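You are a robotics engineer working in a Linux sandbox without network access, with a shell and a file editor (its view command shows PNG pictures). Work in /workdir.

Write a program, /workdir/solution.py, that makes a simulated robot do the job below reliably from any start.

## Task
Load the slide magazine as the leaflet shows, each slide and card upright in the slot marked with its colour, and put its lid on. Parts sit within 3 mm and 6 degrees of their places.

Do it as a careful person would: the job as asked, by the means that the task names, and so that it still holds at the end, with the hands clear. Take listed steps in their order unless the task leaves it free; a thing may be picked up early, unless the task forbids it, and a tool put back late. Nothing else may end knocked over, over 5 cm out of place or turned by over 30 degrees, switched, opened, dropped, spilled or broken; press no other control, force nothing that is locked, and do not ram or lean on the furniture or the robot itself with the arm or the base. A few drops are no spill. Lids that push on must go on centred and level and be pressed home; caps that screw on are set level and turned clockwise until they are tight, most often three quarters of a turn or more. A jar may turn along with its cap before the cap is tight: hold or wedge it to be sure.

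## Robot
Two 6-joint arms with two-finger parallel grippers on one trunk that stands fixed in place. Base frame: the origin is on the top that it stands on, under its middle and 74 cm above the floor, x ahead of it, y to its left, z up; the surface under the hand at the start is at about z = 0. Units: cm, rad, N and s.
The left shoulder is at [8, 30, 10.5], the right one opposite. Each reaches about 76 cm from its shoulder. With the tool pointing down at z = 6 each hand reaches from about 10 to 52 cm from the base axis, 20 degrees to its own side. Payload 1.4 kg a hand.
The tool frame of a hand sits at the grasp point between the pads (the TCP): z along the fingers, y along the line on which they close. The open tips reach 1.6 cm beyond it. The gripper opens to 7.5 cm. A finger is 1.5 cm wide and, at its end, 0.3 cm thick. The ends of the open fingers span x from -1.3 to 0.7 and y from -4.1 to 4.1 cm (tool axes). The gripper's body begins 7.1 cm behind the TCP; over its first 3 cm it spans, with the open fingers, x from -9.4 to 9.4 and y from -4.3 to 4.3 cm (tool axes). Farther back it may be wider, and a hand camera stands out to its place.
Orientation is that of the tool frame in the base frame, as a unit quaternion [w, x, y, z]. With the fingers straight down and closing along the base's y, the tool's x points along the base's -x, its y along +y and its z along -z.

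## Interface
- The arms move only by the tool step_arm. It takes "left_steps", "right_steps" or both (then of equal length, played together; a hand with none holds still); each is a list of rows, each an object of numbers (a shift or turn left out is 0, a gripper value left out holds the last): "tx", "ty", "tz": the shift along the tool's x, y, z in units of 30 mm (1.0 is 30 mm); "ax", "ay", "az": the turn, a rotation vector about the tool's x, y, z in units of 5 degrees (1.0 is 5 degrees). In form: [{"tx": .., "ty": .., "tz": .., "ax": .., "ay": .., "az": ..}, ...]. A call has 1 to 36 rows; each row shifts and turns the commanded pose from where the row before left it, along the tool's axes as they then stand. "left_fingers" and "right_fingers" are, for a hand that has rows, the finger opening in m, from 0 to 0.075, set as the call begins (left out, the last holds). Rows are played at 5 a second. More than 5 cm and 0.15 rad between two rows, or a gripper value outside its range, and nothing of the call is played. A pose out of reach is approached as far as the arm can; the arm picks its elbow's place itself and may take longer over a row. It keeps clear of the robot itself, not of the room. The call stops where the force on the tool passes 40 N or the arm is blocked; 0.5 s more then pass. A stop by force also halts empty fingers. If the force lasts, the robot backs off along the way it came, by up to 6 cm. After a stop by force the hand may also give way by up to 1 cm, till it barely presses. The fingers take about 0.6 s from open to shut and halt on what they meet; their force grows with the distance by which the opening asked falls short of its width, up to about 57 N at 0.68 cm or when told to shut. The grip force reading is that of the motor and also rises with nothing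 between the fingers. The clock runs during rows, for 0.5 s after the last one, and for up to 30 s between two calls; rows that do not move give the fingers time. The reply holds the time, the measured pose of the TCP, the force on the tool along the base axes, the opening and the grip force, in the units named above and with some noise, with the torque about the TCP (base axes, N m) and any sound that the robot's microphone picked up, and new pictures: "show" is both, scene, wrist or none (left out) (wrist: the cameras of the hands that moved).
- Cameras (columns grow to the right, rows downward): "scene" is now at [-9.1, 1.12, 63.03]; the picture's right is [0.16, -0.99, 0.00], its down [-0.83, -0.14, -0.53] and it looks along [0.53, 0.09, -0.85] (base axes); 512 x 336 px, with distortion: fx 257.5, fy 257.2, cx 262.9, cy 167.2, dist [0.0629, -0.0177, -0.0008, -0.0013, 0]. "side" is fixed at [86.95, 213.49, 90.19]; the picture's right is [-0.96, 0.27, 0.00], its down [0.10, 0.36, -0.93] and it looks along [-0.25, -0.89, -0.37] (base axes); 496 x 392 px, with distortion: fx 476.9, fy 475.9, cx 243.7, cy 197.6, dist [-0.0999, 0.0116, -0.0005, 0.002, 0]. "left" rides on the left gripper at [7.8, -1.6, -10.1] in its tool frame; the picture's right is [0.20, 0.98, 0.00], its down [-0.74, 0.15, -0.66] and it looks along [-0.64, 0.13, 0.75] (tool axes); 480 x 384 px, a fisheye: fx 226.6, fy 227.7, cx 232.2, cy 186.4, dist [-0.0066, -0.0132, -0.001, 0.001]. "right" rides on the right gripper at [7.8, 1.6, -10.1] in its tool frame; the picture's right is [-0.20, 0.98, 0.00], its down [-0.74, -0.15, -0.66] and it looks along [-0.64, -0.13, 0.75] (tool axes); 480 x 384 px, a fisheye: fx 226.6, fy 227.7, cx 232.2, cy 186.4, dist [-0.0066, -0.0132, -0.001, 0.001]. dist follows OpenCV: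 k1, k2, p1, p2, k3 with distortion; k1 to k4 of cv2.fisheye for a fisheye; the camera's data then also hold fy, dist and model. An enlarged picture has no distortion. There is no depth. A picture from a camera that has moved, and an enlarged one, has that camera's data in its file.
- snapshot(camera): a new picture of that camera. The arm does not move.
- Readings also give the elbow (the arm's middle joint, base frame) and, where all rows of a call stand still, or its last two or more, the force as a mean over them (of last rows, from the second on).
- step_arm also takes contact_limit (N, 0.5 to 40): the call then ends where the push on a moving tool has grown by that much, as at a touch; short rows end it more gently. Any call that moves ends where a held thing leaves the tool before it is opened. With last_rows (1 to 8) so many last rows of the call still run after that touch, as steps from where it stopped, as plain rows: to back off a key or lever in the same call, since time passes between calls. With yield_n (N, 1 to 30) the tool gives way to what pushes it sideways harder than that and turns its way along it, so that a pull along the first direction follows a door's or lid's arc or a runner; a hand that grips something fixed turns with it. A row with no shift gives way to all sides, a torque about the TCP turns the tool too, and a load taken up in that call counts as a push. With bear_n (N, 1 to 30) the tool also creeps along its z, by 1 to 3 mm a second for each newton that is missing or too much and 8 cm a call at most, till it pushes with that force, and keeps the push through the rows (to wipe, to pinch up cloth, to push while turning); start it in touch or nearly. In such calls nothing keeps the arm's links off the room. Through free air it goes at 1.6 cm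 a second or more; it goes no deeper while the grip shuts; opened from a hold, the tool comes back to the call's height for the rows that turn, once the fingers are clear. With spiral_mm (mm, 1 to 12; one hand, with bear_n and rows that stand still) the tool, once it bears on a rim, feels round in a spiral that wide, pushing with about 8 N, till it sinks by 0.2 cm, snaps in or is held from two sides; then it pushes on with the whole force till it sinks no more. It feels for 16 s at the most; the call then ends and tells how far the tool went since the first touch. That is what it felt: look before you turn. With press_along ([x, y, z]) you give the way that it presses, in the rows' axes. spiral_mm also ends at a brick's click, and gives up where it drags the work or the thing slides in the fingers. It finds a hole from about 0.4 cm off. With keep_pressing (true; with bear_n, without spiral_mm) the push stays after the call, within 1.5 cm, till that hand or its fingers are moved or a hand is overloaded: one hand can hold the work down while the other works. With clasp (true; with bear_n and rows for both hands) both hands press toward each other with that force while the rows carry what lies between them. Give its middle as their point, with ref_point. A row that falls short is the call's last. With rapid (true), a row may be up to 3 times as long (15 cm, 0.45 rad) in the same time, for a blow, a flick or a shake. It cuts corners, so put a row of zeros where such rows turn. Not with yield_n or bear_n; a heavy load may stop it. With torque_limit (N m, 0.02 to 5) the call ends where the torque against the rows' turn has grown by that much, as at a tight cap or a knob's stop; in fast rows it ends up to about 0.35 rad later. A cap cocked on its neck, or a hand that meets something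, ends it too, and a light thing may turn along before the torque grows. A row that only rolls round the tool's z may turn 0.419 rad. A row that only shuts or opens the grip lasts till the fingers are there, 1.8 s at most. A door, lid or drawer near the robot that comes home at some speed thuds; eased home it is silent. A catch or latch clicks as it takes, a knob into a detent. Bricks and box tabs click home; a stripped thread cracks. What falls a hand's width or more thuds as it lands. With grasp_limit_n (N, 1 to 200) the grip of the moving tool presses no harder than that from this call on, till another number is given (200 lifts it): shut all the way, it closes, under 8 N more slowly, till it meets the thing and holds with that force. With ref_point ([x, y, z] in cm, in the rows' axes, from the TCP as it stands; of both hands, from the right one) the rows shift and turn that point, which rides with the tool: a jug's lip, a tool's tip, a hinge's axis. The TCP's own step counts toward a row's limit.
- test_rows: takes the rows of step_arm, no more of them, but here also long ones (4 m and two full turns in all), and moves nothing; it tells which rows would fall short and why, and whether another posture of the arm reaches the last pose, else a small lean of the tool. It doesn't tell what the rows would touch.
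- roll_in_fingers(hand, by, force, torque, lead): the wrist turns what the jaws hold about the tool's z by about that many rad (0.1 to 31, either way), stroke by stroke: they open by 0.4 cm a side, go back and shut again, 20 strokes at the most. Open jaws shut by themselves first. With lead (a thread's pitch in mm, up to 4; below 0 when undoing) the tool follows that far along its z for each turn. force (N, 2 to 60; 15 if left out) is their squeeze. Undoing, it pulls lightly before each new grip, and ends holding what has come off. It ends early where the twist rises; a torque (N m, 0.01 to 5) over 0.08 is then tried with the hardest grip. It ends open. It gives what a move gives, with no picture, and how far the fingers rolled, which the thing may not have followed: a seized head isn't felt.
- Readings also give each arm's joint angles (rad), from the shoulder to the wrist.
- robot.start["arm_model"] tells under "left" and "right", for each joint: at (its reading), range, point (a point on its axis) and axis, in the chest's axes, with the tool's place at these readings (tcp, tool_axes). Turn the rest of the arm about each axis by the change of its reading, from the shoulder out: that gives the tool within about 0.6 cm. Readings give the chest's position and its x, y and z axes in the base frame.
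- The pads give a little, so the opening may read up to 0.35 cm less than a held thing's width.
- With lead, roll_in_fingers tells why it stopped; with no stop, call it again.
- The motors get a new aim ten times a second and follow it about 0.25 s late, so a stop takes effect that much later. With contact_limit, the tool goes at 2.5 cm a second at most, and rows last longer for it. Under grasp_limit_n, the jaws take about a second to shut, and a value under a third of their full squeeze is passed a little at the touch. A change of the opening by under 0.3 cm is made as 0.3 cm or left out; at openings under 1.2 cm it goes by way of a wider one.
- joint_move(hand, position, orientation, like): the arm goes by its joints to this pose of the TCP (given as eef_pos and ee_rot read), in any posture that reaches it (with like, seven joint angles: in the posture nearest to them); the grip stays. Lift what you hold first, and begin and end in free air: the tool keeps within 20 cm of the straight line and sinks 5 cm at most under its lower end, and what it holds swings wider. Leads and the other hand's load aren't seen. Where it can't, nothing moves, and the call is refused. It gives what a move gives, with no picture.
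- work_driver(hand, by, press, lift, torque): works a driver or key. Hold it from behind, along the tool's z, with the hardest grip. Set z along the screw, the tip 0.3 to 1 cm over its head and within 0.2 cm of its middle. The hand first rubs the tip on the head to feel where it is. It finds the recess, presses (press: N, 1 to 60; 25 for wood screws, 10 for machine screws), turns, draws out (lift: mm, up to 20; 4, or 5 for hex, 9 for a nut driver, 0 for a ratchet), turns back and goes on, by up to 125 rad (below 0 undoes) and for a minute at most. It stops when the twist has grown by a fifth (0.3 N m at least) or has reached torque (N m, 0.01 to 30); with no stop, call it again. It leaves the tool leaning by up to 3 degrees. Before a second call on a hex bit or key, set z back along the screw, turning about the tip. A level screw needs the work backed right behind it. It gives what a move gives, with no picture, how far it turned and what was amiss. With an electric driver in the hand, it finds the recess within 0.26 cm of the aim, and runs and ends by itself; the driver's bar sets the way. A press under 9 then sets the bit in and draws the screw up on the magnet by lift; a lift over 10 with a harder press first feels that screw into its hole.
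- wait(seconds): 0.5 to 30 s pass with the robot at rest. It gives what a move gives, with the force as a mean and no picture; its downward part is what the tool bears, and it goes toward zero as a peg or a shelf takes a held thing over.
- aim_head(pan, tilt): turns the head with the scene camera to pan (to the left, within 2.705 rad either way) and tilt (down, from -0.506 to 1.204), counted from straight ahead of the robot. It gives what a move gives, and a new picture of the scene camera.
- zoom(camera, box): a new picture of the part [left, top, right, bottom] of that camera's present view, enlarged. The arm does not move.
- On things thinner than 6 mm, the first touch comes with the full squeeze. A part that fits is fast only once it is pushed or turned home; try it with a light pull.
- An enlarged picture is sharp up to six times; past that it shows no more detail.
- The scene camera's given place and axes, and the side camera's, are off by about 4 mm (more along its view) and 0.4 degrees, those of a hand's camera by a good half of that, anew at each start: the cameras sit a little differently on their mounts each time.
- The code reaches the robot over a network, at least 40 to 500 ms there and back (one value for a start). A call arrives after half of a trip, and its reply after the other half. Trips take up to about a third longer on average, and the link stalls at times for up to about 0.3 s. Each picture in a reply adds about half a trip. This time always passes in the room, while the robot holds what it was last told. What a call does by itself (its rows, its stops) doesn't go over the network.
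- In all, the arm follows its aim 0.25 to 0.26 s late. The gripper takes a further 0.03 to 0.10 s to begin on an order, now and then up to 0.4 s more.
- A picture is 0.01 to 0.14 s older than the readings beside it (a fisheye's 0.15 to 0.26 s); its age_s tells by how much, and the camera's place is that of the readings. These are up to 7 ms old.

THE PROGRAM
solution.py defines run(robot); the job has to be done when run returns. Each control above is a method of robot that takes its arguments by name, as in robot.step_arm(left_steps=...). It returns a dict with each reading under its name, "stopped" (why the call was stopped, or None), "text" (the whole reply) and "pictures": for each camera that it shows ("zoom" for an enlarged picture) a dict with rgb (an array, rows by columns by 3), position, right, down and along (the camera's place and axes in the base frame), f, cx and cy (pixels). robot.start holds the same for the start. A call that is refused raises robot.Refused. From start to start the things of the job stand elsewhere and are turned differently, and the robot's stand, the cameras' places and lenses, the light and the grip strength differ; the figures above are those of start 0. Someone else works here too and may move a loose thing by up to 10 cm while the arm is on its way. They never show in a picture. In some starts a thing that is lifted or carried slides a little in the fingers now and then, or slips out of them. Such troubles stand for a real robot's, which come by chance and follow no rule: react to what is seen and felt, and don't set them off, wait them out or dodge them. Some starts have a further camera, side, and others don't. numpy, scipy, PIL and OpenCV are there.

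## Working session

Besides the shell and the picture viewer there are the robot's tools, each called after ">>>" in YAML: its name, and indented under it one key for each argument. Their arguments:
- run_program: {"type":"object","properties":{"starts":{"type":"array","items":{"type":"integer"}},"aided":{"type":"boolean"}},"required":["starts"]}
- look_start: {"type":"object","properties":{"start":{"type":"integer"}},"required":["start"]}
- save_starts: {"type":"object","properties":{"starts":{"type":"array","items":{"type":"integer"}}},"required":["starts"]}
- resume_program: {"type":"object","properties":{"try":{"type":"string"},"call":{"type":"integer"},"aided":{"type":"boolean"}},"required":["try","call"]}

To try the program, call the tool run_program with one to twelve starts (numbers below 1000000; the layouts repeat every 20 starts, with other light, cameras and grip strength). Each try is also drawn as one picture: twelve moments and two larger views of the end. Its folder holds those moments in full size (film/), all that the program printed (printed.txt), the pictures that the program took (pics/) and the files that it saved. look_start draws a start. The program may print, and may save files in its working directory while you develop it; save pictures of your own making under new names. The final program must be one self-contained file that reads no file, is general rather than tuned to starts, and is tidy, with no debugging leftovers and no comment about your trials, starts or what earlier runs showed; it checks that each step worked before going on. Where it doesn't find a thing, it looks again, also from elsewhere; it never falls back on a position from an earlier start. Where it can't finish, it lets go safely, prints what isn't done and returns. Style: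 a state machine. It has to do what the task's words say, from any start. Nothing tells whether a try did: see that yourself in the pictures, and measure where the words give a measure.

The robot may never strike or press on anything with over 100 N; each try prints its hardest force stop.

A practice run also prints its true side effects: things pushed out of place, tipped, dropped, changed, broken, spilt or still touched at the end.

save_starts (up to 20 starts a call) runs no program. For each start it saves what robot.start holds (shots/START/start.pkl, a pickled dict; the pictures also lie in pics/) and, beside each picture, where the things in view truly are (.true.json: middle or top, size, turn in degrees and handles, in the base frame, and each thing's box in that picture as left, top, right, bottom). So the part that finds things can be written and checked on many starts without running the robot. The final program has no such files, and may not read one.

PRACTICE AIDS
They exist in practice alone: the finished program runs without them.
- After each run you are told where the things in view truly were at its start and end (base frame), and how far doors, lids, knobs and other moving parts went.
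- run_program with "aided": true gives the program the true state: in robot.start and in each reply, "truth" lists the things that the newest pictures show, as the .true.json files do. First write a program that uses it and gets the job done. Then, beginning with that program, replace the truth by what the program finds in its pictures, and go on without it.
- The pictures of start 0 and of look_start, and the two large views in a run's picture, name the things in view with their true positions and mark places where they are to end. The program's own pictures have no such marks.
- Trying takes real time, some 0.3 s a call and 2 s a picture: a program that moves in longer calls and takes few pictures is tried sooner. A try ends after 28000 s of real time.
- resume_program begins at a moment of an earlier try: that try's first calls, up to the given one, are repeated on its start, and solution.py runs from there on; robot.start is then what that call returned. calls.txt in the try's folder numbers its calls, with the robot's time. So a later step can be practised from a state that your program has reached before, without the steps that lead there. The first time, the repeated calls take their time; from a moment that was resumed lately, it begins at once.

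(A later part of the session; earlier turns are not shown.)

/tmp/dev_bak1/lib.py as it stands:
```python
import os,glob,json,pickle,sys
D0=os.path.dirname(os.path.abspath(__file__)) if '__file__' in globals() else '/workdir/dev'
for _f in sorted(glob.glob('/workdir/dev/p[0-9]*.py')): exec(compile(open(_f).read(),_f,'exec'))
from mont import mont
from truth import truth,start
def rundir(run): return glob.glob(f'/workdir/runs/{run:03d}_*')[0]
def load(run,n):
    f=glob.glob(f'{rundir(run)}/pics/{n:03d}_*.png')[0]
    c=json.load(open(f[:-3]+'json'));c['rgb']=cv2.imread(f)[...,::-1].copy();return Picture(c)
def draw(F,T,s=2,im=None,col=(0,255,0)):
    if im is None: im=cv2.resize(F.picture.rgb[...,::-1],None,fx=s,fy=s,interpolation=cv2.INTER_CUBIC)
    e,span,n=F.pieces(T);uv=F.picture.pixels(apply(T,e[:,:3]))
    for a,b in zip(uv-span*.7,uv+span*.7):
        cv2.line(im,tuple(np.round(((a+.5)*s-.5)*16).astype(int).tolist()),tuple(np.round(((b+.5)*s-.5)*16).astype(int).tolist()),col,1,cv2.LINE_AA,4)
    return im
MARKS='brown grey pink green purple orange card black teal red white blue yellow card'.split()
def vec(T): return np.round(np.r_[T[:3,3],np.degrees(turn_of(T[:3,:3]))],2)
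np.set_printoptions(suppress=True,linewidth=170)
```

```bash
cd /workdir/dev; cat p9_job.py; cat devlog.py
```

```text
# ---------------------------------------------------------------- the job

ASKEW = spread_of([0.15, 0.2, 0.6], [0, 5, 0])
LEANING = carried(spread_of([0.1, 0.15, 0.02], [5, 0.2, 2]), shift(0, 0, SLIDE[2]))
MOST_TROUBLES = 20


class Job(Cell):
    """Each state does one step, checks it, and returns the next state."""

    def __init__(self, robot):
        super().__init__(robot)
        self.magazine, self.lid, self.racks, self.parts, self.plan = None, None, [], [], None
        self.troubles, self.vain_searches = 0, 0

    def run(self):
        state = self.start
        while state:
            try:
                state = state()
            except (Trouble, self.robot.Refused) as trouble:
                print("Trouble:", trouble)
                self.troubles += 1
                for arm in self.arms:
                    arm.in_step &= isinstance(trouble, Trouble)
                state = self.recover if self.troubles < MOST_TROUBLES + 3 else self.report

    # ---- looks

    def see_magazine(self, arm):
        self.belief.loosen(self.magazine, JOSTLED)
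        picture = arm.picture(apply(self.magazine.T, grid([-5.2, 5.2], [-7, 7], [DECK])))
        if not self.see(arm, picture, self.magazine, 0.42, STANDING):
            raise Trouble("the magazine isn't where it was")

    def see_held(self):
        plan, arm, part = self.plan, self.plan.arm, self.plan.part
        if not plan.holds():
            raise Trouble(f"the {part.title} has left the fingers")
        picture = arm.picture(part.surroundings(0.9))
        return self.see(arm, picture, part, 0.45, plan.grip.spread([0.35, 0, 0.35], [0, 5, 0]))

    def see_part(self, margin):
        """Looks at the part to be taken, and at what it stands in; tells how far from its known place it was."""
        arm, part = self.plan.arm, self.plan.part
        base, before = part.holder or part, inv(arm.T) @ part.T
        self.belief.loosen(base, base.own(JOSTLED))
        picture = arm.picture(part.surroundings(margin))
        there = self.see(arm, picture, base, 0.35, base.own(STANDING))
        if part.holder:
            there = self.see(arm, picture, part, 0.45 if there else 0.6)
        if not there:
            raise Trouble(f"the {part.title} isn't where it was")
        return apart(before, inv(arm.T) @ part.T)[0]

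    def find(self, kind, name, shape, **options):
        self.things.append(kind(self.belief, name, shape, self.seek(name, shape, self.things, **options), STANDING))
        return self.things[-1]

    # ---- states

    def start(self):
        for arm in self.arms:
            arm.find_fingers()
        return self.survey

    def survey(self):
        """Finds the things on the table."""
        self.things, full = [], loaded(rack_shape(), [("slide", seat) for seat in SEATS])
        self.park(*self.arms)
        self.head.aim(0, 1.0)
        self.overview = self.head.wide
        self.leaflet = self.find(Thing, "leaflet", leaflet_shape(), margin=0)
        self.magazine = self.find(Thing, "magazine", magazine_shape())
        self.racks = [self.find(Thing, "rack", full) for _ in range(2)]
        self.lid = self.find(Lid, "lid", lid_shape(), yaw=25)
        self.things.remove(self.leaflet)
        return self.identify

    def identify(self):
        """Tells the slides apart by their colours, from one place after another while two might be mixed up."""
        misfits = {(rack, k): [] for rack in self.racks for k in range(len(SEATS))}
        for viewer in self.lookouts():
            for rack in [rack for rack in self.racks if viewer.faces(rack.T)]:
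                picture = viewer.picture(apply(rack.T, 1.15 * rack.shape.corners()))
                if self.see(viewer, picture, rack, 0.4):
                    hiding = self.hiding(viewer, [])
                    for k, seat in enumerate(SEATS):
                        misfits[rack, k] += colour_misfits(picture, inv(viewer.eye) @ rack.T @ seat, hiding)
            order, lead = sort_by_colour(misfits.values())
            if lead > 0.15:
                break
        if lead < 0.03:
            raise Trouble("the slides can't be told apart")
        places = [(SEATS[k], IN_GROOVE, rack) for rack, k in misfits]
        slides = [Slide(self.belief, k, *places[i]) for k, i in enumerate(order)]
        self.things, self.parts = self.things + slides, slides + [self.lid]
        for rack in self.racks:
            rack.shape = rack_shape()
        return self.choose

    def choose(self):
        """Plans for the next part in the leaflet's order."""
        part = next((part for part in self.parts if part.status != "done"), None)
        held = any(arm.held for arm in self.arms)
        if not held and (not part or self.troubles >= MOST_TROUBLES):
            return self.finish
        if part.status == "placed":
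            return self.inspect
        self.plan = best_plan(self, part, self.plan if held else None, self.troubles < MOST_TROUBLES)
        self.park(self.other(self.plan.arm))
        return self.carry if held else self.approach if self.plan.arm.tuned else self.tune

    def tune(self):
        """Learns the errors of an arm's readings from views of the magazine."""
        plan = self.plan.then or self.plan
        arm = plan.arm
        for height, aside in ((7.5, -3), (6, 2)):
            self.travel(arm, arm.solve(arm.raised(plan.placing(0, aside), 4, height))[0], plan.grip.opening)
            self.see_magazine(arm)
        self.plan.arm.tuned = True
        return self.choose

    def approach(self):
        plan, arm = self.plan, self.plan.arm
        self.travel(arm, arm.solve(plan.taking(3.3))[0], plan.grip.opening)
        if self.see_part(4.0) > 1.5:
            return self.choose
        arm.go(plan.taking(1.6), plan.taking())
        if self.see_part(1.8) > 1.0:
            raise Trouble(f"the {plan.part.title} has moved")
        return self.grasp

    def grasp(self):
        plan, arm, part, grip = self.plan, self.plan.arm, self.plan.part, self.plan.grip
        arm.settle(plan.taking(), (0, 0, TIP), 0.15, 3)
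        if part.lying:
            arm.dip((0, 0, TIP), 0.3 + arm.T[2, 3] - plan.taking()[2, 3])
        arm.grip(0, 6, grasp_limit_n=grip.force)
        if not plan.holds():
            raise Trouble(f"the fingers missed the {part.title}")
        off = untwist(inv(arm.T @ PADS) @ plan.taking() @ PADS) * [1, 0, 1, 0, 1, 0]
        part.origin = part.local, IN_GROOVE if part.holder else part.own(STANDING), part.holder
        part.put(PADS @ twist(off) @ inv(grip.T @ PADS), grip.spread([0.1, 0.01, 0.08], [0.3, 0.8, 0.3]), arm)
        arm.held = part
        arm.go(shift(0, 0, 2) @ arm.T, arm.raised(arm.T, 2.5, part.rise(part.T)), speed=1.5)
        self.see_held()
        return self.carry

    def carry(self):
        plan, arm, part = self.plan, self.plan.arm, self.plan.part
        over = plan.placing(0, part.descent[0][1] if plan.base else 0)
        self.travel(arm, arm.solve(arm.raised(over, part.clear, part.rise(over @ part.local)))[0])
        self.see_held()
        if not plan.base:
            return self.set_down
        before = inv(arm.T) @ self.magazine.T
        self.see_magazine(arm)
        return self.choose if apart(before, inv(arm.T) @ self.magazine.T)[0] > 1.5 else self.align

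    def align(self):
        plan, arm, part = self.plan, self.plan.arm, self.plan.part
        arm.go(*[plan.placing(*place) for place in part.descent], plan.hover())
        if plan.offset()[2] > part.mouth + 2:
            raise Trouble(f"the {part.title} has landed on the slides")
        self.see_held()
        self.see_magazine(arm)
        arm.settle(plan.hover(), plan.foot(), 0.1)
        return self.insert

    def insert(self):
        """Lowers the part into the mouth of its seat; where it catches, lifts it for a fresh look."""
        plan, arm, part = self.plan, self.plan.arm, self.plan.part
        plan.lower(part.free)
        self.see_held()
        self.see_magazine(arm)
        _, aside, height = plan.offset()
        if height < part.free + 0.45 and abs(aside) < 0.35:
            return self.press if part is self.lid else self.release
        plan.tries += 1
        if plan.tries == 4:
            raise Trouble(f"the {part.title} doesn't go in")
        arm.go(shift(0, 0, part.clear - height) @ arm.T)
        return self.align

    def press(self):
        for force in (4, 10, 18, 25, 10, 0):
            self.plan.arm.push(force)
        return self.release

    def release(self):
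        plan, arm = self.plan, self.plan.arm
        plan.leave()
        arm.let_go(plan.grip.width + 0.6)
        arm.go(shift(0, 0, 2.8) @ arm.T, speed=1.5)
        return self.inspect

    def inspect(self):
        """Checks, from where the camera sees it aslant, that the part stands in its seat."""
        plan, arm, part = self.plan, self.plan.arm, self.plan.part
        above = plan.placing(2.8 + part.free)
        side = np.sign((inv(part.T) @ above @ arm.lens)[1, 3]) * part.T[:3, 1]
        views = [shift(*aside * side) @ above for aside in (3, -6, 6, 0)]
        for view in [view for view in views if self.free(arm, view)] or [arm.T]:
            self.travel(arm, arm.solve(view)[0], plan.grip.width + 0.6)
            self.see_magazine(arm)
            if self.see(arm, arm.picture(part.surroundings(0.9)), part, 0.5, ASKEW):
                along, aside, height = (inv(plan.seat) @ part.local)[:3, 3]
                if max(abs(along), abs(aside), height) < 0.35:
                    part.status = "done"
                    return self.choose
                if max(abs(along), abs(aside)) < 0.5 and plan.taps < 2:
                    return self.tap
                part.status = "waiting"
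                raise Trouble(f"the {part.title} stands beside its seat")
        part.status, part.lost = "waiting", part.T[:3, 3]
        raise Trouble(f"the {part.title} isn't in its seat")

    def tap(self):
        """Pushes a part that stands too high down with the shut fingertips."""
        plan, arm, part = self.plan, self.plan.arm, self.plan.part
        plan.taps += 1
        top = apply(part.T, part.shape.corners()[:, 2].max() * UP)
        R = plan.placing()[:3, :3]
        over = pose(R, top + 1.2 * UP - TIP * R[:, 2])
        arm.go(shift(0, 0, 1) @ over, over, opening=0)
        arm.dip((0, 0, TIP), 1.2 + (inv(plan.seat) @ part.local)[2, 3])
        arm.push(part.seating_force)
        arm.go(shift(0, 0, 2.5) @ arm.T)
        plan.leave()
        return self.inspect

    def set_down(self):
        """Puts the part on the table."""
        plan, arm, part = self.plan, self.plan.arm, self.plan.part
        arm.go(plan.placing(3), plan.placing(1.2))
        plan.lower(-0.4)
        self.see_held()
        on_edge = plan.grip.width < 1
        part.put(levelled(part.T @ inv(part.stance)) @ part.stance, part.own(JOSTLED) + LEANING * on_edge)
        arm.let_go(plan.grip.width + 0.6)
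        if plan.then and on_edge:
            self.plan = plan.then
            return self.tilt
        arm.go(shift(0, 0, 3) @ arm.T)
        return self.choose

    def tilt(self):
        """Tilts the hand to its next grip, while the slide stands between the fingers."""
        arm, part = self.plan.arm, self.plan.part
        arm.go(self.plan.taking())
        self.see(arm, arm.picture(part.surroundings(1.8)), part, 0.5)
        return self.grasp

    def recover(self):
        """Lifts the hand off the work and clears the view."""
        if not self.plan:
            return self.survey if self.troubles < 3 else self.report
        plan, arm, part = self.plan, self.plan.arm, self.plan.part
        arm.sync()
        if arm.held and not plan.holds():
            arm.held = None
            if plan.base and np.linalg.norm(plan.offset()[:2]) < 2:
                plan.leave()
            else:
                part.lost = part.T[:3, 3]
                part.put(*part.origin)
        if part.status == "waiting" and not arm.held:
            part.failed.append(plan)
            self.belief.loosen(part, 4 * IN_GROOVE)
            if part.lost is None and (not part.holder or len(part.failed) > 1):
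                part.lost = part.T[:3, 3]
        if not arm.held and arm.opening < plan.grip.width + 0.4:
            arm.let_go(plan.grip.width + 0.6)
        rise = part.rise(part.T) if arm.held else CRUISE + TIP - arm.T[2, 3]
        if rise > 0:
            arm.go(arm.raised(arm.T, 1, rise + 0.6))
        self.park(*self.arms)
        return self.search

    def search(self):
        """Checks the things that stand on the table, and finds those again that have been moved."""
        part = self.plan.part
        standing = [thing for thing in self.things if not thing.holder and thing is not part]
        for thing in standing:
            shape = self.outline(thing)[0]
            if not self.see(self.head, self.head.picture(apply(thing.T, 1.2 * shape.corners())), thing, 0.4, STANDING):
                others = [other for other in standing if other is not thing]
                thing.put(self.seek(thing.name, shape, others, yaw=15), STANDING)
        return self.choose if part.lost is None else self.retrieve

    def retrieve(self):
        """Finds a part that has fallen, or that isn't where it was."""
        part = self.plan.part
        if not self.seek_lost(part):
            print(f"The {part.title} isn't in sight.")
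            self.vain_searches += 1
        part.lost, part.lying = None, part is not self.lid and part.T[2, 2] < 0.9
        return self.choose if self.vain_searches < 3 else self.finish

    def finish(self):
        self.park(*self.arms)
        return self.report

    def report(self):
        missing = [part.title for part in self.parts if part.status != "done"] if self.parts else ["all the parts"]
        print("Not in place: " + ", ".join(missing) if missing else "The magazine is loaded and its lid is on.")


def run(robot):
    Job(robot).run()


# ---- dev logging
import time, pickle as _pickle, os as _os, traceback as _tb, io as _io
np.set_printoptions(suppress=True,linewidth=170)
_D=dict(n=0,clock=0,truth=None,fits=[],k=0)
def _log(*a):
    with open('log.txt','a') as f: print(f"[{_D['n']} {_D['clock']:.0f}s]",*a,file=f)
def _vec(T): return np.round(np.r_[T[:3,3],np.degrees(turn_of(T[:3,:3]))],2)
def _mr(v): return np.round(np.array(v)*1000).astype(int)
class _Rec:
    def __init__(s,robot): s._r=robot;s.start=robot.start;s.Refused=robot.Refused
    def __getattr__(s,name):
        f=getattr(s._r,name)
        def call(**kw):
            try: r=f(**kw)
            except s.Refused as e: _log('REFUSED',name,e);raise
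            _D['n']+=1;_D['clock']=r.get('clock',_D['clock'])
            if r.get('truth'): _D['truth']=r['truth']
            if r.get('stopped'): _log('STOPPED',name,r['stopped'])
            t=[l for l in (r.get('text') or '').split('\n') if 'sound' in l or 'heard' in l]
            if t: _log('SOUND',t)
            _D['last']=r
            return r
        return call
class _P(_pickle.Pickler):
    def persistent_id(s,o):
        if isinstance(o,_Rec): return 'robot'
        if isinstance(o,type) and globals().get(o.__name__) is o and o.__module__==Job.__module__: return o.__name__
class _U(_pickle.Unpickler):
    def persistent_load(s,k): return _D['robot'] if k=='robot' else globals()[k]
def _dump(o,f):
    def red(x): return (_new,(type(x),),x.__dict__)
    with open(f,'wb') as h: _P(h).dump(o)
_print=print
def print(*a,**k):
    if 'file' not in k: _log('PRINT',*a)
    _print(*a,**k)
_see=Cell.see;_find=Fitter.find
def _s(self,viewer,picture,thing,*a,**kw):
    _D['ctx']=(self,viewer,thing)
    try: return _see(self,viewer,picture,thing,*a,**kw)
    finally: _D['ctx']=None
Cell.see=_s
def _f(F,S,*a,**kw):
    t=time.process_time();m=_find(F,S,*a,**kw)
    if not _D.get('ctx'): return m
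    self,viewer,thing=_D['ctx'];_D['k']+=1;w='W' if getattr(F,'used',0) else ' ';F.used=1;d=untwist(inv(F.T)@m.T)
    _log(f"  #{_D['k']} {w} {thing.name:8s} s={m.score:.2f} c={m.colour:.2f} n={F.pieces(m.T)[0][:,12].sum():.0f} d={_vec(inv(F.T)@m.T)} sd={np.round(np.sqrt(np.diag(S))[:3],2)} x2={d@np.linalg.solve(S,d):.0f}")
    _os.makedirs('fits',exist_ok=True);kids=self.outline(thing)[1][1:]
    np.savez(f"fits/{_D['k']:04d}",n=_D['n'],name=thing.name,T=F.T,S=S,fit=m.T,score=m.score,eye=viewer.eye,held=thing.holder is viewer,
        kids=[o.name for o in kids],kidT=[o.local for o in kids],hide=np.array([np.r_[b.T.ravel(),b.half] for b in F.hiding]))
    return m
Fitter.find=_f
_nudge=Arm.nudge
def _n(self,T,point,*a,**kw):
    e=lambda:np.round(np.r_[apply(self.T,point)-apply(T,point),np.degrees(turn_of(self.T[:3,:3]@T[:3,:3].T))],2)
    b,q,l=e(),self.read,self.aim-self.read;r=_nudge(self,T,point,*a,**kw)
    _log('    nudge',b,'->',e(),_mr(self.read-q),'lag',_mr(l),_mr(self.aim-self.read),self.reply.get(self.hand+'_ft_force'));return r
Arm.nudge=_n
_pic=Arm.picture
def _p(self,*a):
    T=self.T;r=_pic(self,*a);d=self.T[:3,3]-T[:3,3]
    if np.abs(d).max()>.12: _log('    creep',np.round(d,2))
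    return r
Arm.picture=_p
_dip=Arm.dip
def _d(self,point,down):
    j=_D['job'];p=j.plan;e=lambda:np.round(np.r_[p.offset(),_vec(inv(p.placing()@p.part.local)@p.part.T)[3:]],2)
    b,q,l=e(),self.read,self.aim-self.read;r=_dip(self,point,down)
    _log(f'    dip {down:.2f}',b,'->',e(),_mr(self.read-q),'lag',_mr(l),_mr(self.aim-self.read),_mr(self.lag[:,1]),self.reply.get(self.hand+'_ft_force'));return r
Arm.dip=_d
def _state(name):
    f=getattr(Job,name)
    def g(self,*a,**kw):
        p=self.plan;info=''
        if p:
            info=f'{p.arm.hand} {p.part.name} op={p.arm.opening}'
            if name=='approach': info+=f' grip={_vec(p.grip.T)} cost={p.cost:.2f} q={np.round(p.arm.solve(p.taking())[0],2)}'
            if p.part.holder is p.arm or p.part.holder is p.base: info+=f' off={_vec(inv((p.base.T if p.base else np.eye(4))@p.seat)@p.part.T)}'
        if name=='choose' and p and p.part.status=='done': info+=' DONE'
        _log(name.upper(),info)
        if name=='choose' and _D.get('save',True):
            for o in [self.head.wide,self.overview]+[a.wide for a in self.arms]: o.blurs={}
            for a_ in self.arms: a_.reply={k:v for k,v in a_.reply.items() if k!='pictures'}
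            _os.makedirs('cp',exist_ok=True);_dump(self,f"cp/{_D['n']}.pkl")
        if name in _HOOKS: 
            r=_HOOKS[name](self)
            if r is not None: return r or None
        return f(self,*a,**kw)
    setattr(Job,name,g)
_HOOKS={};_RESUME=None
for _s in STATES if 'STATES' in globals() else 'survey identify choose tune approach grasp carry align insert release recover retrieve inspect search press finish tap tilt set_down give_up'.split():
    if hasattr(Job,_s): _state(_s)
def run(robot):
    r=_D['robot']=_Rec(robot);t=time.process_time()
    try:
        if _RESUME:
            job=_U(open(_RESUME,'rb')).load();_D['n']=int(_RESUME.split('/')[-1][:-4]);Job.start=lambda self:self.choose
        else: job=Job(r)
        _D['job']=job;job.run()
    except Exception: _log(_tb.format_exc());print(_tb.format_exc()[-600:])
    _log('TRUTH',_D['truth'])
    _log('END cpu',time.process_time()-t)
_sbc=sort_by_colour
def sort_by_colour(m):
    r=_sbc(m);_log('    colours',r[0].tolist(),round(r[1],2),[len(x) for x in m]);return r
_route=Cell.route
def _r(self,arm,goal,opening):
    t=time.process_time();p=_route(self,arm,goal,opening);t=time.process_time()-t
    _log(f'    route {t:.1f}s len {np.linalg.norm(np.diff(p,axis=0),axis=1).sum():.2f}/{np.linalg.norm(p[0]-p[-1]):.2f} floor {self.clearance(arm,p,floor=CRUISE,opening=opening)[[0,-1]].round(1)} {self.clearance(arm,p,floor=CRUISE,opening=opening).min():.1f} things {self.clearance(arm,p,self.things,opening=opening).min():.1f}')
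    return p
Cell.route=_r
```

```bash
cd /workdir/dev; cat ev.py; cat x7.py; cat dd.py; cat mall.sh; cat b.sh; ls ../runs | tail -30; nproc; free -g
```

```text
"""ev.py k n [filter]: scan the collected drops"""
from dd import *
LY=pose(turn([np.pi/2,0,0]))
def scan(z,nv=4):
    name=z['name'];lid=name=='lid';shape=lid_shape() if lid else slide_shape(name);face=lid_face() if lid else slide_face(name)
    views=[View(v['pic'],v['eye'],v['hide']) for v in z['views'][:nv]]
    S=Scanner(shape,face,views,Ground(z['place'],z['ground'],shape));leads=[]
    for st in (Lid if lid else Slide).stances: leads+=[(*l,'s') for l in S.leads(S.scatter(st,11),5)]
    if not lid:
        P=np.vstack([T@Slide.berths[n] for n,T in z['holders'] if n in Slide.berths]);leads+=[(*l,'b') for l in S.leads(P[np.linalg.norm(P[:,:3,3]-z['place'],axis=1)<20] if (np.linalg.norm(P[:,:3,3]-z['place'],axis=1)<20).any() else P,2)]
    leads.sort(key=lambda l:-l[0]);out=[]
    for v,T,k in leads[:3]:
        s,F=S.confirm(T);out.append((v*s,v,s,F,k,T))
    return S,sorted(out,key=lambda o:-o[0])
def centre(z,T): return apply(T,[0,0,{'lid':3.6,'card':.45}.get(z['name'],0)])
if __name__=='__main__':
    k,n=int(sys.argv[1]),int(sys.argv[2]);res={}
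    for f in FILES[k::n]:
        z=loadd(f)
        if len(sys.argv)>3 and not any(a in z['f']+z['name'] for a in sys.argv[3:]): continue
        t0=time.time();S,out=scan(z);t=z['t'];u,v,s,T,kind,T0=out[0];e=centre(z,T)-t['centre'];tilt=np.degrees(np.arccos(T[2,2]))
        far=np.linalg.norm(np.array(t['centre'])[:2]-z['place'][:2]);ok=np.linalg.norm(e)<2.2
        print(f"{z['f']} {z['name']:6s} far {far:2.0f} {'ok ' if ok else 'BAD'} {u:.2f} ({v:.2f} {s:.2f} {kind}) e={np.linalg.norm(e[:2]):.1f} {e[2]:.1f} tilt {tilt:.0f}/{t['tilt']} {time.time()-t0:.0f}s",flush=True)
        pickle.dump(out,open(f"/tmp/ev_{z['f']}.pkl",'wb'))
# practice: drop every part, take views of it, go on with the next
_dropped={};_D['save']=False
def _tr(p):
    key={'card':'index card','lid':'magazine lid'}.get(p.name,p.name+' slide');t=_D['truth'] or []
    return [x for x in t if x['name']==key or x['name']=='slide magazine']
def _car(j):
    plan,arm,part=j.plan,j.plan.arm,j.plan.part;k=j.parts.index(part)
    _dropped[k]=_dropped.get(k,0)+1;j.troubles=0
    R=np.random.default_rng(k+int(abs(j.magazine.T[0,3])*100)+77*_dropped[k])
    over=plan.placing(0,part.descent[0][1] if plan.base else 0)
    path=j.route(arm,arm.solve(arm.raised(over,part.clear,part.rise(over@part.local)))[0],None)
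    share=R.uniform(0,.75)**1.3
    aims=arm.rows(path,3.0);m=int(share*(len(aims)-3))
    if m: arm.play(aims[:m])
    arm.play([arm.aim+np.r_[0,0,0,R.normal(size=2)*(.2 if k==14 else .1),0]]*2)
    arm.play([arm.aim]*3,**{arm.hand+'_fingers':min(7.5,plan.grip.width+1.5)/100});arm.grip(0)
    _log('DROP',part.name,round(share,2),np.round(part.T[:3,3],1))
    raise Trouble('practice drop')
def _bx(bs): return [(b.T,b.half) for b in bs]
def _ret(j):
    part=j.plan.part;k=j.parts.index(part);place=np.r_[part.lost[:2],2];r=14 if k==14 else 11;views=[];truth=[]
    for viewer in j.round_about(place,4):
        p=viewer.picture(place+grid([-r,r],[-r,r],[0])*[.8,.8,0]);e0=viewer.eye
        for t in j.things:
            if not t.holder and t is not part and t.boxes()[0].distance(place)<r: j.see(viewer,p,t,.42)
        p.blurs={};views.append(dict(pic=dict(p.__dict__),eye=viewer.eye,eye0=e0,hide=_bx(j.hiding(viewer,[part]))));truth=_tr(part)+truth
    _os.makedirs('drops',exist_ok=True)
    _pickle.dump(dict(name=part.name,place=place,views=views,truth=truth,mag=j.magazine.T,holders=[(t.name,t.T) for t in j.things if not t.holder],ground=_bx(b for t in j.things if t is not part for b in t.boxes())),open(f"drops/{_D['n']:04d}.pkl",'wb'))
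    j.park(*j.arms)
    if k==14 and _dropped.get(k,0)<5 and j.troubles<4 and j.seek_lost(part): part.lost=None;return j.choose
    part.status='done';part.lost=None;j.things.remove(part);j.troubles=0
    return j.choose
def _cho(j):
    part=next((p for p in j.parts if p.status!='done'),None)
    if part and j.troubles>3 and not any(a.held for a in j.arms): part.status='done';j.things.remove(part);j.troubles=0
_HOOKS.update(carry=_car,retrieve=_ret,choose=_cho)
"""the collected drops"""
from lib import *
def bx(l): return [Box(T,h) for T,h in l]
def loadd(f):
    z=pickle.load(open(f,'rb'));z['f']=f.split('/')[-3][9:]+':'+os.path.basename(f)[:4]
    for v in z['views']:
        p=Picture.__new__(Picture);p.__dict__.update(v['pic']);v['pic']=p;v['hide']=bx(v['hide'])
    z['ground']=bx(z['ground'])
    mg=[t for t in z['truth'] if t['name']=='slide magazine'];ts=[t for t in z['truth'] if t['name']!='slide magazine']
    ts.sort(key=lambda t:np.linalg.norm(np.array(t['centre'])[:2]-z['place'][:2]));z['t']=ts[0] if ts else None
    return z
FILES=sorted(glob.glob('/workdir/runs/035*/drops/*.pkl'))
if __name__=='__main__':
    ims=[]
    for f in FILES:
        z=loadd(f);t=z['t']
        if len(sys.argv)==1: print(z['f'],z['name'],len(z['views']),t and (round(np.linalg.norm(np.array(t['centre'])[:2]-z['place'][:2])),t['centre'][2],t['tilt']),end=' | ')
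        elif z['f'] in sys.argv:
            for v in z['views']:
                im=v['pic'].rgb[...,::-1].copy();uv=v['pic'].pixels(apply(inv(v['eye']),t['centre']));cv2.circle(im,tuple(int(x) for x in uv),50,(255,0,255),1)
                ims.append(cv2.putText(cv2.resize(im,(480,360)),z['f']+' '+z['name'],(3,16),0,.5,(255,0,255),2))
    if ims: mont(ims,5,'/workdir/v/a.png',.66)
#!/bin/bash
# mock over layouts; one line each
cd /workdir/dev
one(){ MOCKDIR=/tmp/mock$1 python3 mock.py $1 > /tmp/mock$1.out 2>&1; echo "$1: $(grep -c SET_DOWN /tmp/mock$1/log.txt) stops; $(grep APPROACH /tmp/mock$1/log.txt | python3 -c "
import sys,re
o=[]
for l in sys.stdin:
    w=l.split();g=[float(x) for x in re.search(r'grip=\[(.*?)\]',l)[1].split()];c=float(re.search(r'cost=(\S+)',l)[1])
    e=w[4]!='lid' and abs(g[3])>60 and abs(g[4])>60
    o.append(w[3][0]+('E' if e else '')+(f'({w[4][:3]} {c:.1f})' if c>2.5 else ''))
print(' '.join(o))") $(tail -3 /tmp/mock$1.out | tr '\n' ' ' | cut -c1-200)"; }
export -f one
printf '%s\n' "$@" | xargs -P2 -I{} bash -c 'one {}'
#!/bin/bash
cd /workdir/dev; cat p[0-9]*.py devlog.py "$@" > ../solution.py
030_start2310
030_start2416
030_start2514
030_start2613
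030_start2706
030_start2811
030_start2912
031_start2310
032_start3017
032_start3113
032_start3200
032_start3301
032_start3403
032_start3504
032_start3605
032_start3707
032_start3808
032_start3915
032_start4018
032_start4117
033_start100
033_start104
033_start113
033_start117
034_start1208
035_start201
035_start302
035_start415
035_start617
035_start713
2
               total        used        free      shared  buff/cache   available
Mem:               3           0           3           0           0           3
Swap:              0           0           0
```

```bash
cd /workdir/dev; cat mock.py; cat fuzz.py; cat x6.py
```

```text
import sys,os
from lib import *
import reach
from mock0 import Mock
def prepare(n,G):
    """perfect perception"""
    racks,sl,mag,lid=reach.layout(n)
    def see(self,viewer,picture,thing,least,doubt=None): return True
    G['Cell'].see=see
    G['Arm'].find_fingers=lambda s:None
    def survey(c):
        S=np.eye(6)*1e-6;B=c.belief;g=lambda k:G[k]
        for a in c.arms: c.park(a)
        P=c.overview=c.head.wide;sh=g('leaflet_shape')()
        ms=[Fitter(P,sh,inv(P.T)@T).find(spread_of([1.5,1.5,.4],[.4,.4,6]),1,1000) for T in sweep(P,P.T,sh,lambda x:np.ones(len(x)),3,0)]
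        c.leaflet=g('Thing')(B,'leaflet',sh,levelled(P.T@max(ms,key=lambda m:m.score+m.colour).T),S)
        c.magazine=g('Thing')(B,'magazine',g('magazine_shape')(),mag,S);c.lid=g('Lid')(B,'lid',g('lid_shape')(),lid,S)
        R={k:g('Thing')(B,'rack',g('rack_shape')(),T,S) for k,T in racks.items()}
        s=[g('Slide')(B,k,inv(racks[reach.SEAT[m][0]])@sl[m],S,R[reach.SEAT[m][0]]) for k,m in enumerate(reach.RORDER)]
        c.things=[c.magazine,c.lid,*R.values(),*s];c.parts=s+[c.lid];return c.choose
    G['Job'].survey=survey
    G['Arm'].push=lambda *a:None
    if os.environ.get('FALL'):
        R=np.random.default_rng(n)
        def seek_lost(j,p):
            g=G['Ground'](p.lost,[b for t in j.things if t is not p for b in t.boxes()])
            d=np.c_[np.zeros((2000,2)),np.full(2000,R.uniform(0,7)),R.normal(size=(2000,2))*.4];d[0,3:]=0
            j.leads(j.head,p,10)
            P=g.rest(p.face.body,p.stances[0],d);p.put(P[P[:,2,3].argmin()],np.eye(6)*1e-6);return True
        G['Cell'].seek_lost=seek_lost
if __name__=='__main__':
    n=int(sys.argv[1]);G={'__name__':'sol'};exec(compile(open('../solution.py').read(),'solution.py','exec'),G);prepare(n,G)
    D=os.environ.get('MOCKDIR','/tmp/mock');os.makedirs(D,exist_ok=True);os.chdir(D);open('log.txt','w')
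    class M(Mock):
        def step_arm(s,**k):
            for h in s.C:
                if h+'_fingers' in k: s.o[h]=k[h+'_fingers']*100 or (G['_D']['job'].plan.grip.width-.07)*('grasp_limit_n' in k)
            return super().step_arm(**k)
    G['run'](M(n))
import sys,os,collections,traceback,io,contextlib
from lib import *
import reach,mock
from mock0 import Mock
src=''.join(open(f).read() for f in sorted(glob.glob('/workdir/dev/p[0-9]*.py')))
def one(n,seed,p):
    G={'__name__':'sol'};exec(compile(src,'solution.py','exec'),G);mock.prepare(n,G);R=np.random.default_rng(seed);seenstates=collections.Counter()
    def see(self,viewer,picture,thing,least,doubt=None):
        if R.random()<2*p and doubt is not None and thing.name!='magazine' and thing.holder is self.magazine:
            self.belief.mean[self.belief.rows[thing]]+=[[0,0,.6,0,0,0],[0,-.8*np.sign(thing.base[1,1]),0,0,0,0]][R.integers(2)]
        elif thing.holder is self.magazine and thing.status=='placed': self.belief.mean[self.belief.rows[thing]]=0
        return R.random()>p
    G['Cell'].see=see
    def seek(self,name,shape,avoid,**k):
        if R.random()<.2: raise G['Trouble']('not in sight')
        return next(t for t in self.things if not t.holder and t not in avoid).T
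    G['Cell'].seek=seek
    lower=G['Plan'].lower
    def low(s,goal):
        if s.base and R.random()<(.8 if s.tries else 6*p): return
        lower(s,goal)
    G['Plan'].lower=low
    class M(Mock):
        def step_arm(s,**k):
            if R.random()<p/8: raise s.Refused('no')
            for h in s.C:
                if h+'_fingers' in k: s.o[h]=k[h+'_fingers']*100 or (job.plan.grip.width-.07)*(R.random()>p)
                if h+'_steps' in k and s.o[h]<.3 and R.random()<p/6: s.o[h]=0
            r=super().step_arm(**k)
            if R.random()<p/5: r['stopped']='force'
            return r
        def zoom(s,**k):
            if R.random()<p/5: raise s.Refused('no')
            return super().zoom(**k)
    for name in 'choose tune approach grasp carry align insert press release inspect tap set_down tilt recover search finish report'.split():
        def w(f,name):
            def g(s): seenstates[name]+=1;return f(s)
            return g
        setattr(G['Job'],name,w(getattr(G['Job'],name),name))
    job=G['Job'](M(n));o=io.StringIO()
    try:
        with contextlib.redirect_stdout(o): job.run()
    except Exception: return 'CRASH '+traceback.format_exc()[-400:]
    L=o.getvalue().strip().split('\n');rep=collections.Counter(L[:-1]).most_common(1)
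    return f"{job.troubles} troubles, held={[bool(a.held) for a in job.arms]} tap={seenstates['tap']} {[l[9:] for i,l in enumerate(L[:-1]) if l!=L[i-1]][-2:] if L[-1][0]=='N' else ''} | {L[-1][:30]}"
if __name__=='__main__':
    for seed in range(int(sys.argv[1]),int(sys.argv[2])):
        n=[17,13,2,10,14,0,9,17,4,16][seed%10];p=[.01,.03,.06][seed%3]
        print(seed,n,p,one(n,seed,p),flush=True)
# practice: every chosen part is let go once on its way
_dropped=set();_R=np.random.default_rng(_SEED) if '_SEED' in globals() else np.random.default_rng(1);_D['save']=True
_WHICH=globals().get('_WHICH',range(15))
def _tr(p):
    key={'card':'index card','lid':'magazine lid'}.get(p.name,p.name+' slide');t=_D['truth'] or []
    t=t['things'] if isinstance(t,dict) else t
    c=[x for x in t if x['name']==key];c.sort(key=lambda x:np.linalg.norm(np.array(x['centre'])-p.T[:3,3]))
    return (c[0]['centre'],c[0]['yaw'],c[0]['tilt']) if c else None
def _car(j):
    plan,arm,part=j.plan,j.plan.arm,j.plan.part;k=j.parts.index(part)
    if k in _dropped or k not in _WHICH: return
    _dropped.add(k);j.troubles=0;j.vain_searches=0
    over=plan.placing(0,part.descent[0][1] if plan.base else 0)
    path=j.route(arm,arm.solve(arm.raised(over,part.clear,part.rise(over@part.local)))[0],None)
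    share=np.random.default_rng(k+int(abs(j.magazine.T[0,3])*100)).uniform(0,1)**1.5
    aims=arm.rows(path,3.0);m=int(share*(len(aims)-3))
    if m: arm.play(aims[:m])
    arm.play(aims[m:m+2]+aims[m+1:m+2],**{arm.hand+'_fingers':min(7.5,plan.grip.width+1.5)/100});arm.grip(0)
    _log('DROP',part.name,round(share,2),np.round(part.T[:3,3],1))
    raise Trouble('practice drop')
def _cho(j):
    part=next((p for p in j.parts if p.status!='done'),None)
    if j.plan and j.plan.part.status=='done' and j.plan.part in j.things: _log('RESULT',j.plan.part.name,'OK',j.troubles,_tr(j.plan.part))
    if part and not any(a.held for a in j.arms) and (j.troubles>4 or j.vain_searches>1):
        _log('RESULT',part.name,'FAILED',_tr(part));part.status='done';j.things.remove(part);j.troubles=j.vain_searches=0
        j.park(*j.arms)
_sl=Cell.seek_lost
def _sl2(self,part):
    r=_sl(self,part);_log('FOUND',part.name,r,np.round(apply(part.T,[0,0,3.6*(part.name=='lid')]),1),'up',np.round(part.T[:3,2],2),'n',np.round(part.T[:3,1],2),part.holder and part.holder.name,'truth',_tr(part));return r
Cell.seek_lost=_sl2
_cf=Scanner.confirm
def _cf2(s,shape,T):
    r=_cf(s,shape,T);_log('    lead',_vec(T),f'like {s.likeness(T[None])[0]:.2f} -> {s.likeness(r[1][None])[0]:.2f} sure {r[0]:.2f}',_vec(r[1]));return r
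Scanner.confirm=_cf2
_sc=Cell.scanner
def _sc2(self,viewer,part,points):
    s=_sc(self,viewer,part,points);_os.makedirs('scans',exist_ok=True)
    np.savez(f"scans/{_D['n']:04d}",name=part.name,eye=s.eye,lost=part.lost,points=points,truth=(_tr(part) or [[0,0,0]])[0],hide=np.array([np.r_[b.T.ravel(),b.half] for b in s.hiding]),
        ground=np.array([np.r_[b.T.ravel(),b.half] for t in self.things if t is not part for b in t.boxes()]))
    return s
Cell.scanner=_sc2
_HOOKS.update(carry=_car,choose=_cho)
```

```bash
cd /workdir/dev; cat mock0.py reach.py lib.py; python3 dd.py; echo; ./mall.sh 0 >/dev/null 2>&1; ls /tmp/mock0 2>/dev/null
```

```text
import sys
from lib import *
class Mock:
    class Refused(Exception): pass
    def __init__(s,n):
        s.start=start(n);s.C={h:Chain(s.start,h) for h in('left','right')};s.q={h:np.array(s.start[h+'_joint angles'])[JOINTS] for h in s.C};s.o={h:7.5 for h in s.C};s.t=truth(n)
    def rep(s):
        r=dict(stopped=None,truth=s.t)
        for h in s.C: r.update({h+'_joint angles':np.insert(s.q[h],2,0),h+'_eef_pos':s.C[h].forward(s.q[h])[:3,3],h+'_opening':s.o[h],h+'_gripper_force':0,h+'_ft_force':[0,0,0],h+'_wrist_torque':[0,0,0]})
        return r
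    def joint_move(s,**k): return s.rep()
    wait=joint_move
    def step_arm(s,**k):
        for h,C in s.C.items():
            T=C.forward(s.q[h])
            for r in k.get(h+'_steps',[]):
                v=np.array(list(r.values()))*ROW_UNITS;assert np.linalg.norm(v[:3])<5 and np.linalg.norm(v[3:])<.15;T=T@twist(v)
            s.q[h],room=C.inverse(T);assert room>0
        return s.rep()
    def aim_head(s,**k): return s.snapshot('scene')
    def snapshot(s,camera): return dict(s.rep(),pictures={camera:s.start['pictures'][camera]})
    def zoom(s,camera,box):
        p=dict(s.start['pictures'][camera])
        if camera in s.C:
            T=s.C[camera].forward(s.q[camera])@s.C[camera].camera;p.update(position=T[:3,3],right=T[:3,0],down=T[:3,1],along=T[:3,2])
        return dict(pictures=dict(zoom=p),truth=s.t)
if __name__=='__main__':
    exec(open('../solution.py').read());Belief.learn=lambda *a:None;run(Mock(int(sys.argv[1])))
from lib import *
from truth import *
RORDER='brown grey pink green purple orange cardA black teal red white blue yellow cardB'.split()
SEAT=dict(brown=('A',12,0),green=('A',4,0),cardA=('A',-4,0),orange=('A',-12,0),pink=('A',8,1),grey=('A',0,1),red=('A',-8,1),black=('B',-12,0),yellow=('B',-4,0),blue=('B',4,0),cardB=('B',12,0),teal=('B',-8,1),white=('B',0,1),purple=('B',8,1))
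def layout(s):
    T={t['name']:t for t in truth(s)}
    P=lambda t,z=0:flat(*t['centre'][:2],np.radians(t['yaw']),z)
    racks=dict(A=P(T['grey slide'])@shift(0,-3.3),B=P(T['white slide'])@shift(0,-3.3))
    sl={n:racks[r]@shift(x,3.3 if b else -3.3,4.5 if b else 3.3) for n,(r,x,b) in SEAT.items()}
    return racks,sl,P(T['slide magazine']),P(T['magazine lid'])
def grasp(th,gx,depth=1.0):
    R=turn([0,th,0])@np.diag([1.,-1,-1])
    return pose(R,np.array([gx,0,2.5-depth])-R@[0,0,TIP])
def clear(C,q,op,boxes):
    c,r=C.balls(q,C.hand_balls(op))
    d=c[...,2]-r
    d[...,:2]=9
    for b in boxes: d=np.minimum(d,b.distance(c)-r)
    return d.min(-1)
def rng(a,ok):
    return f'{a[ok].min():.0f}..{a[ok].max():.0f}' if ok.any() else '-'
if __name__=='__main__':
  ths=np.arange(-40,91,2.5)
  for s in range(19):
    st=start(s);racks,sl,mag,lid=layout(s)
    Cs={h:Chain(st,h) for h in('left','right')}
    fixed=[Box.spanning([-15,-4.6,0],[15,4.6,2]).at(r) for r in racks.values()]+[Box.spanning([-15,2.3,0],[15,4.3,3.2]).at(r) for r in racks.values()]
    fixed+=[Box.spanning([-3.4,-5.6,0],[3.4,7.2,3.8]).at(mag),Box.spanning([-3.3,-6.4,0],[3.3,6.4,6.5]).at(lid),Box.spanning([-4.5,-4.5,0],[4.5,4.5,6]),Box(pose(turn([0,-.2,0]),(-6,0,30)),[2.5,2.5,31])]
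    out=[]
    for k,n in enumerate(ORDER):
        boxes=fixed+[Box(sl[m],[2.5,.15,2.5]) for m in ORDER[k+1:]]
        txt=[];direct=[]
        for h,C in Cs.items():
            pick=np.zeros(len(ths),bool);place=pick.copy()
            G=np.array([grasp(np.radians(t),np.clip(t/30,0,1.5)) for t in ths])
            for F in (np.eye(4),HALF_TURN):
                for tgt,acc in ((sl[n],pick),(mag@shift(0,6-.8*k,5.2),place)):
                    ok=np.ones(len(ths),bool)
                    for dz in (0,3):
                        q,room=C.inverse(shift(0,0,dz)@tgt@F@G)
                        ok&=(room>0.08)&(clear(C,q,1.5,boxes)>0.3)
                    acc|=ok
            txt.append(h[0]+' pick '+rng(ths,pick)+' place '+rng(ths,place))
            if (pick&place).any(): direct.append(np.abs(ths[pick&place]).min())
        out.append(f'{n}:{min(direct):.0f}' if direct else f'\n     !!{n} {txt}\n')
    print(s,' '.join(out))
import os,glob,json,pickle,sys,time
D0=os.path.dirname(os.path.abspath(__file__)) if '__file__' in globals() else '/workdir/dev'
for _f in sorted(glob.glob('/workdir/dev/p[0-9]*.py')): exec(compile(open(_f).read(),_f,'exec'))
from mont import mont
from truth import truth,start
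def rundir(run): return glob.glob(f'/workdir/runs/{run:03d}_*')[0]
def load(run,n):
    f=glob.glob(f'{rundir(run)}/pics/{n:03d}_*.png')[0]
    c=json.load(open(f[:-3]+'json'));c['rgb']=cv2.imread(f)[...,::-1].copy();return Picture(c)
def draw(F,T,s=2,im=None,col=(0,255,0)):
    if im is None: im=cv2.resize(F.picture.rgb[...,::-1],None,fx=s,fy=s,interpolation=cv2.INTER_CUBIC)
    e,span,n=F.pieces(T);uv=F.picture.pixels(apply(T,e[:,:3]))
    for a,b in zip(uv-span*.7,uv+span*.7):
        cv2.line(im,tuple(np.round(((a+.5)*s-.5)*16).astype(int).tolist()),tuple(np.round(((b+.5)*s-.5)*16).astype(int).tolist()),col,1,cv2.LINE_AA,4)
    return im
MARKS='brown grey pink green purple orange card black teal red white blue yellow card'.split()
def vec(T): return np.round(np.r_[T[:3,3],np.degrees(turn_of(T[:3,:3]))],2)
np.set_printoptions(suppress=True,linewidth=170)
201:0056 brown 5 (2, 0.2, 90) | 201:0087 grey 5 (0, 1.6, 74) | 201:0118 pink 5 (1, 4.5, 0) | 201:0145 green 5 (8, 2.0, 90) | 201:0174 purple 5 (18, 2.5, 90) | 201:0205 orange 5 (3, 3.1, 108) | 201:0235 card 5 (4, 0.2, 90) | 201:0263 black 5 (19, 0.2, 90) | 201:0291 teal 5 (20, 2.5, 21) | 201:0321 red 5 (3, 0.2, 90) | 201:0349 white 5 (7, 0.3, 92) | 201:0377 blue 5 (7, 2.5, 90) | 201:0405 yellow 5 (16, 0.2, 90) | 201:0434 card 5 (1, 5.0, 0) | 201:0460 lid 5 (6, 3.6, 0) | 201:0494 lid 5 (6, 3.7, 90) | 302:0063 brown 5 (11, 0.2, 90) | 302:0092 grey 5 (11, 0.2, 90) | 302:0119 pink 4 (6, 0.2, 90) | 302:0142 green 1 (3, 1.9, 76) | 302:0172 purple 5 (9, 0.2, 90) | 302:0201 orange 5 (6, 1.7, 89) | 302:0230 card 5 (7, 0.2, 90) | 302:0258 black 5 (6, 0.5, 90) | 302:0287 teal 5 (11, 2.1, 119) | 302:0317 red 5 (8, 0.5, 90) | 302:0345 white 5 (4, 3.7, 18) | 302:0374 blue 5 (3, 2.1, 62) | 302:0412 yellow 5 (1, 3.3, 0) | 302:0439 card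 4 (6, 1.8, 90) | 302:0467 lid 5 (1, 3.6, 0) | 302:0503 lid 5 (8, 3.6, 0) | 302:0538 lid 5 (4, 3.6, 0) | 302:0574 lid 5 (0, 3.6, 0) | 302:0607 lid 5 (4, 3.3, 90) | 415:0055 brown 5 (4, 1.7, 74) | 415:0086 grey 5 (5, 0.2, 90) | 415:0113 pink 5 (8, 4.5, 0) | 415:0144 green 5 (6, 1.7, 74) | 415:0173 purple 5 (1, 4.5, 0) | 415:0202 orange 5 (10, 0.2, 90) | 415:0234 card 5 (1, 3.8, 0) | 415:0262 black 5 (6, 1.0, 77) | 415:0290 teal 5 (14, 0.2, 90) | 415:0321 red 5 (5, 0.5, 90) | 415:0350 white 5 (17, 2.9, 107) | 415:0382 blue 5 (1, 3.3, 0) | 415:0410 yellow 5 (3, 2.2, 90) | 415:0441 card 5 (0, 2.1, 73) | 415:0471 lid 5 (7, 4.1, 9) | 415:0506 lid 5 (11, 3.6, 90) | 415:0541 lid 5 (17, 3.9, 124) | 617:0055 brown 5 (2, 0.2, 90) | 617:0083 grey 5 (18, 1.2, 65) | 617:0113 pink 5 (3, 0.2, 90) | 617:0137 green 5 (4, 0.4, 91) | 617:0167 purple 5 (3, 1.1, 66) | 617:0197 orange 5 (15, 0.2, 90) | 617:0224 card 5 (3, 3.8, 4) | 617:0255 black 5 (13, 0.2, 90) | 617:0283 teal 5 (16, 0.2, 90) | 617:0312 red 5 (6, 1.5, 86) | 617:0343 white 5 (2, 0.2, 90) | 617:0371 blue 5 (2, 1.8, 70) | 617:0403 yellow 5 (4, 0.2, 90) | 617:0432 card 5 (3, 1.2, 111) | 617:0456 lid 5 (1, 3.6, 0) | 617:0490 lid 5 (0, 3.6, 0) | 617:0524 lid 5 (9, 3.3, 90) | 713:0056 brown 5 (5, 0.2, 90) | 713:0087 grey 5 (4, 2.0, 64) | 713:0118 pink 5 (8, 0.4, 95) | 713:0147 green 5 (2, 1.6, 74) | 713:0175 purple 5 (9, 0.2, 90) | 713:0209 orange 5 (3, 2.2, 90) | 713:0238 card 5 (4, 2.8, 90) | 713:0268 black 5 (12, 1.3, 99) | 713:0298 teal 5 (10, 0.6, 98) | 713:0326 red 5 (3, 0.2, 90) | 713:0354 white 5 (5, 0.5, 99) | 713:0383 blue 5 (2, 1.3, 71) | 713:0412 yellow 5 (7, 0.2, 90) | 713:0440 card 5 (4, 1.6, 79) | 713:0468 lid 5 (8, 3.3, 90) | 
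cp
drops
log.txt
scans
```

```bash
cd /workdir/runs; for d in */; do f=$d/log.txt; [ -f $f ] && grep -l "has left the fingers\|left the tool\|leaves\|slipped" $f; done; for d in 034_start1208 032_start3200 032_start4117 ; do echo == $d; ls $d; grep -n "STOPPED\|PRINT\|SOUND\|FOUND" $d/log.txt | head -12; done; cat ../dev/slips.py
```

```text
024_start1208//log.txt
027_start2//log.txt
027_start8//log.txt
032_start3017//log.txt
032_start3200//log.txt
032_start4117//log.txt
033_start100//log.txt
033_start104//log.txt
033_start117//log.txt
035_start617//log.txt
== 034_start1208
calls.txt
film.png
printed.txt
solution.py
== 032_start3200
calls.txt
cp
film.png
fits
log.txt
printed.txt
solution.py
500:[325 607s] STOPPED step_arm stopped in row 5 (left hand): the held thing left the tool; the commanded pose is now the measured one
501:[325 607s] PRINT Trouble: the left arm was stopped: stopped in row 5 (left hand): the held thing left the tool; the commanded pose is now the measured one
522:[336 631s] PRINT Trouble: the yellow slide isn't where it was
540:[345 654s] PRINT Trouble: the yellow slide isn't where it was
561:[355 682s] PRINT Trouble: the yellow slide isn't where it was
582:[366 709s] PRINT Trouble: the yellow slide isn't where it was
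600:[375 731s] PRINT Trouble: the yellow slide isn't where it was
624:[385 756s] PRINT Trouble: the yellow slide isn't where it was
642:[393 777s] PRINT Trouble: the yellow slide isn't where it was
663:[403 804s] PRINT Trouble: the yellow slide isn't where it was
684:[414 831s] PRINT Trouble: the yellow slide isn't where it was
702:[423 854s] PRINT Trouble: the yellow slide isn't where it was
== 032_start4117
calls.txt
cp
film.png
fits
log.txt
printed.txt
solution.py
658:[446 890s] STOPPED step_arm stopped in row 8 (right hand): the held thing left the tool; the commanded pose is now the measured one
659:[446 890s] SOUND ['heard: thud']
660:[446 890s] PRINT Trouble: the right arm was stopped: stopped in row 8 (right hand): the held thing left the tool; the commanded pose is now the measured one
679:[493 959s] PRINT Trouble: the lid isn't in sight
697:[536 1018s] PRINT Trouble: the lid isn't in sight
715:[578 1078s] PRINT Trouble: the lid isn't in sight
733:[621 1138s] PRINT Trouble: the lid isn't in sight
751:[665 1204s] PRINT Trouble: the lid isn't in sight
769:[710 1271s] PRINT Trouble: the lid isn't in sight
787:[754 1337s] PRINT Trouble: the lid isn't in sight
805:[797 1402s] PRINT Trouble: the lid isn't in sight
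823:[842 1467s] PRINT Trouble: the lid isn't in sight
import sys,glob,re,numpy as np
for r in sys.argv[1:]:
  for d in sorted(glob.glob(f'/workdir/runs/{int(r):03d}_start*')):
    state='';out=[];rows=[];first=False
    for l in open(d+'/log.txt'):
        m=re.match(r'\[(\d+) (\d+)s\] (.*)',l)
        if not m: continue
        t=m[3];w=t.split()[0]
        if w.isupper() and w not in('PRINT',): state=w
        f=re.match(r'\s+#(\d+) (W| ) (\w+)\s+s=(\S+) c=(\S+) n=(\S+) d=\[(.*?)\].*x2=(\S+)',t)
        if not f or f[3] in('rack','magazine') or state not in('GRASP','CARRY','ALIGN','SET_DOWN'): continue
        s,c,dv=float(f[4]),float(f[5]),np.array([float(x) for x in f[7].split()])
        if f[2]=='W':
            v=dv if s+c>prev[0]+prev[1]+.07 and s>prev[0] else prev[2]
            if state!='GRASP' and (abs(v[[0,2]]).max()>.12 or abs(v[4])>2) or state=='GRASP' and (abs(v[[0,2]]).max()>.3 or abs(v[4])>3): out.append(f'#{f[1]} {state[:3]} {f[3][:4]} {v[[0,2,4]].round(1).tolist()}')
        prev=(s,c,dv)
    print(d.split('/')[-1],'; '.join(out))grep: 034_start1208/log.txt: No such file or directory
```

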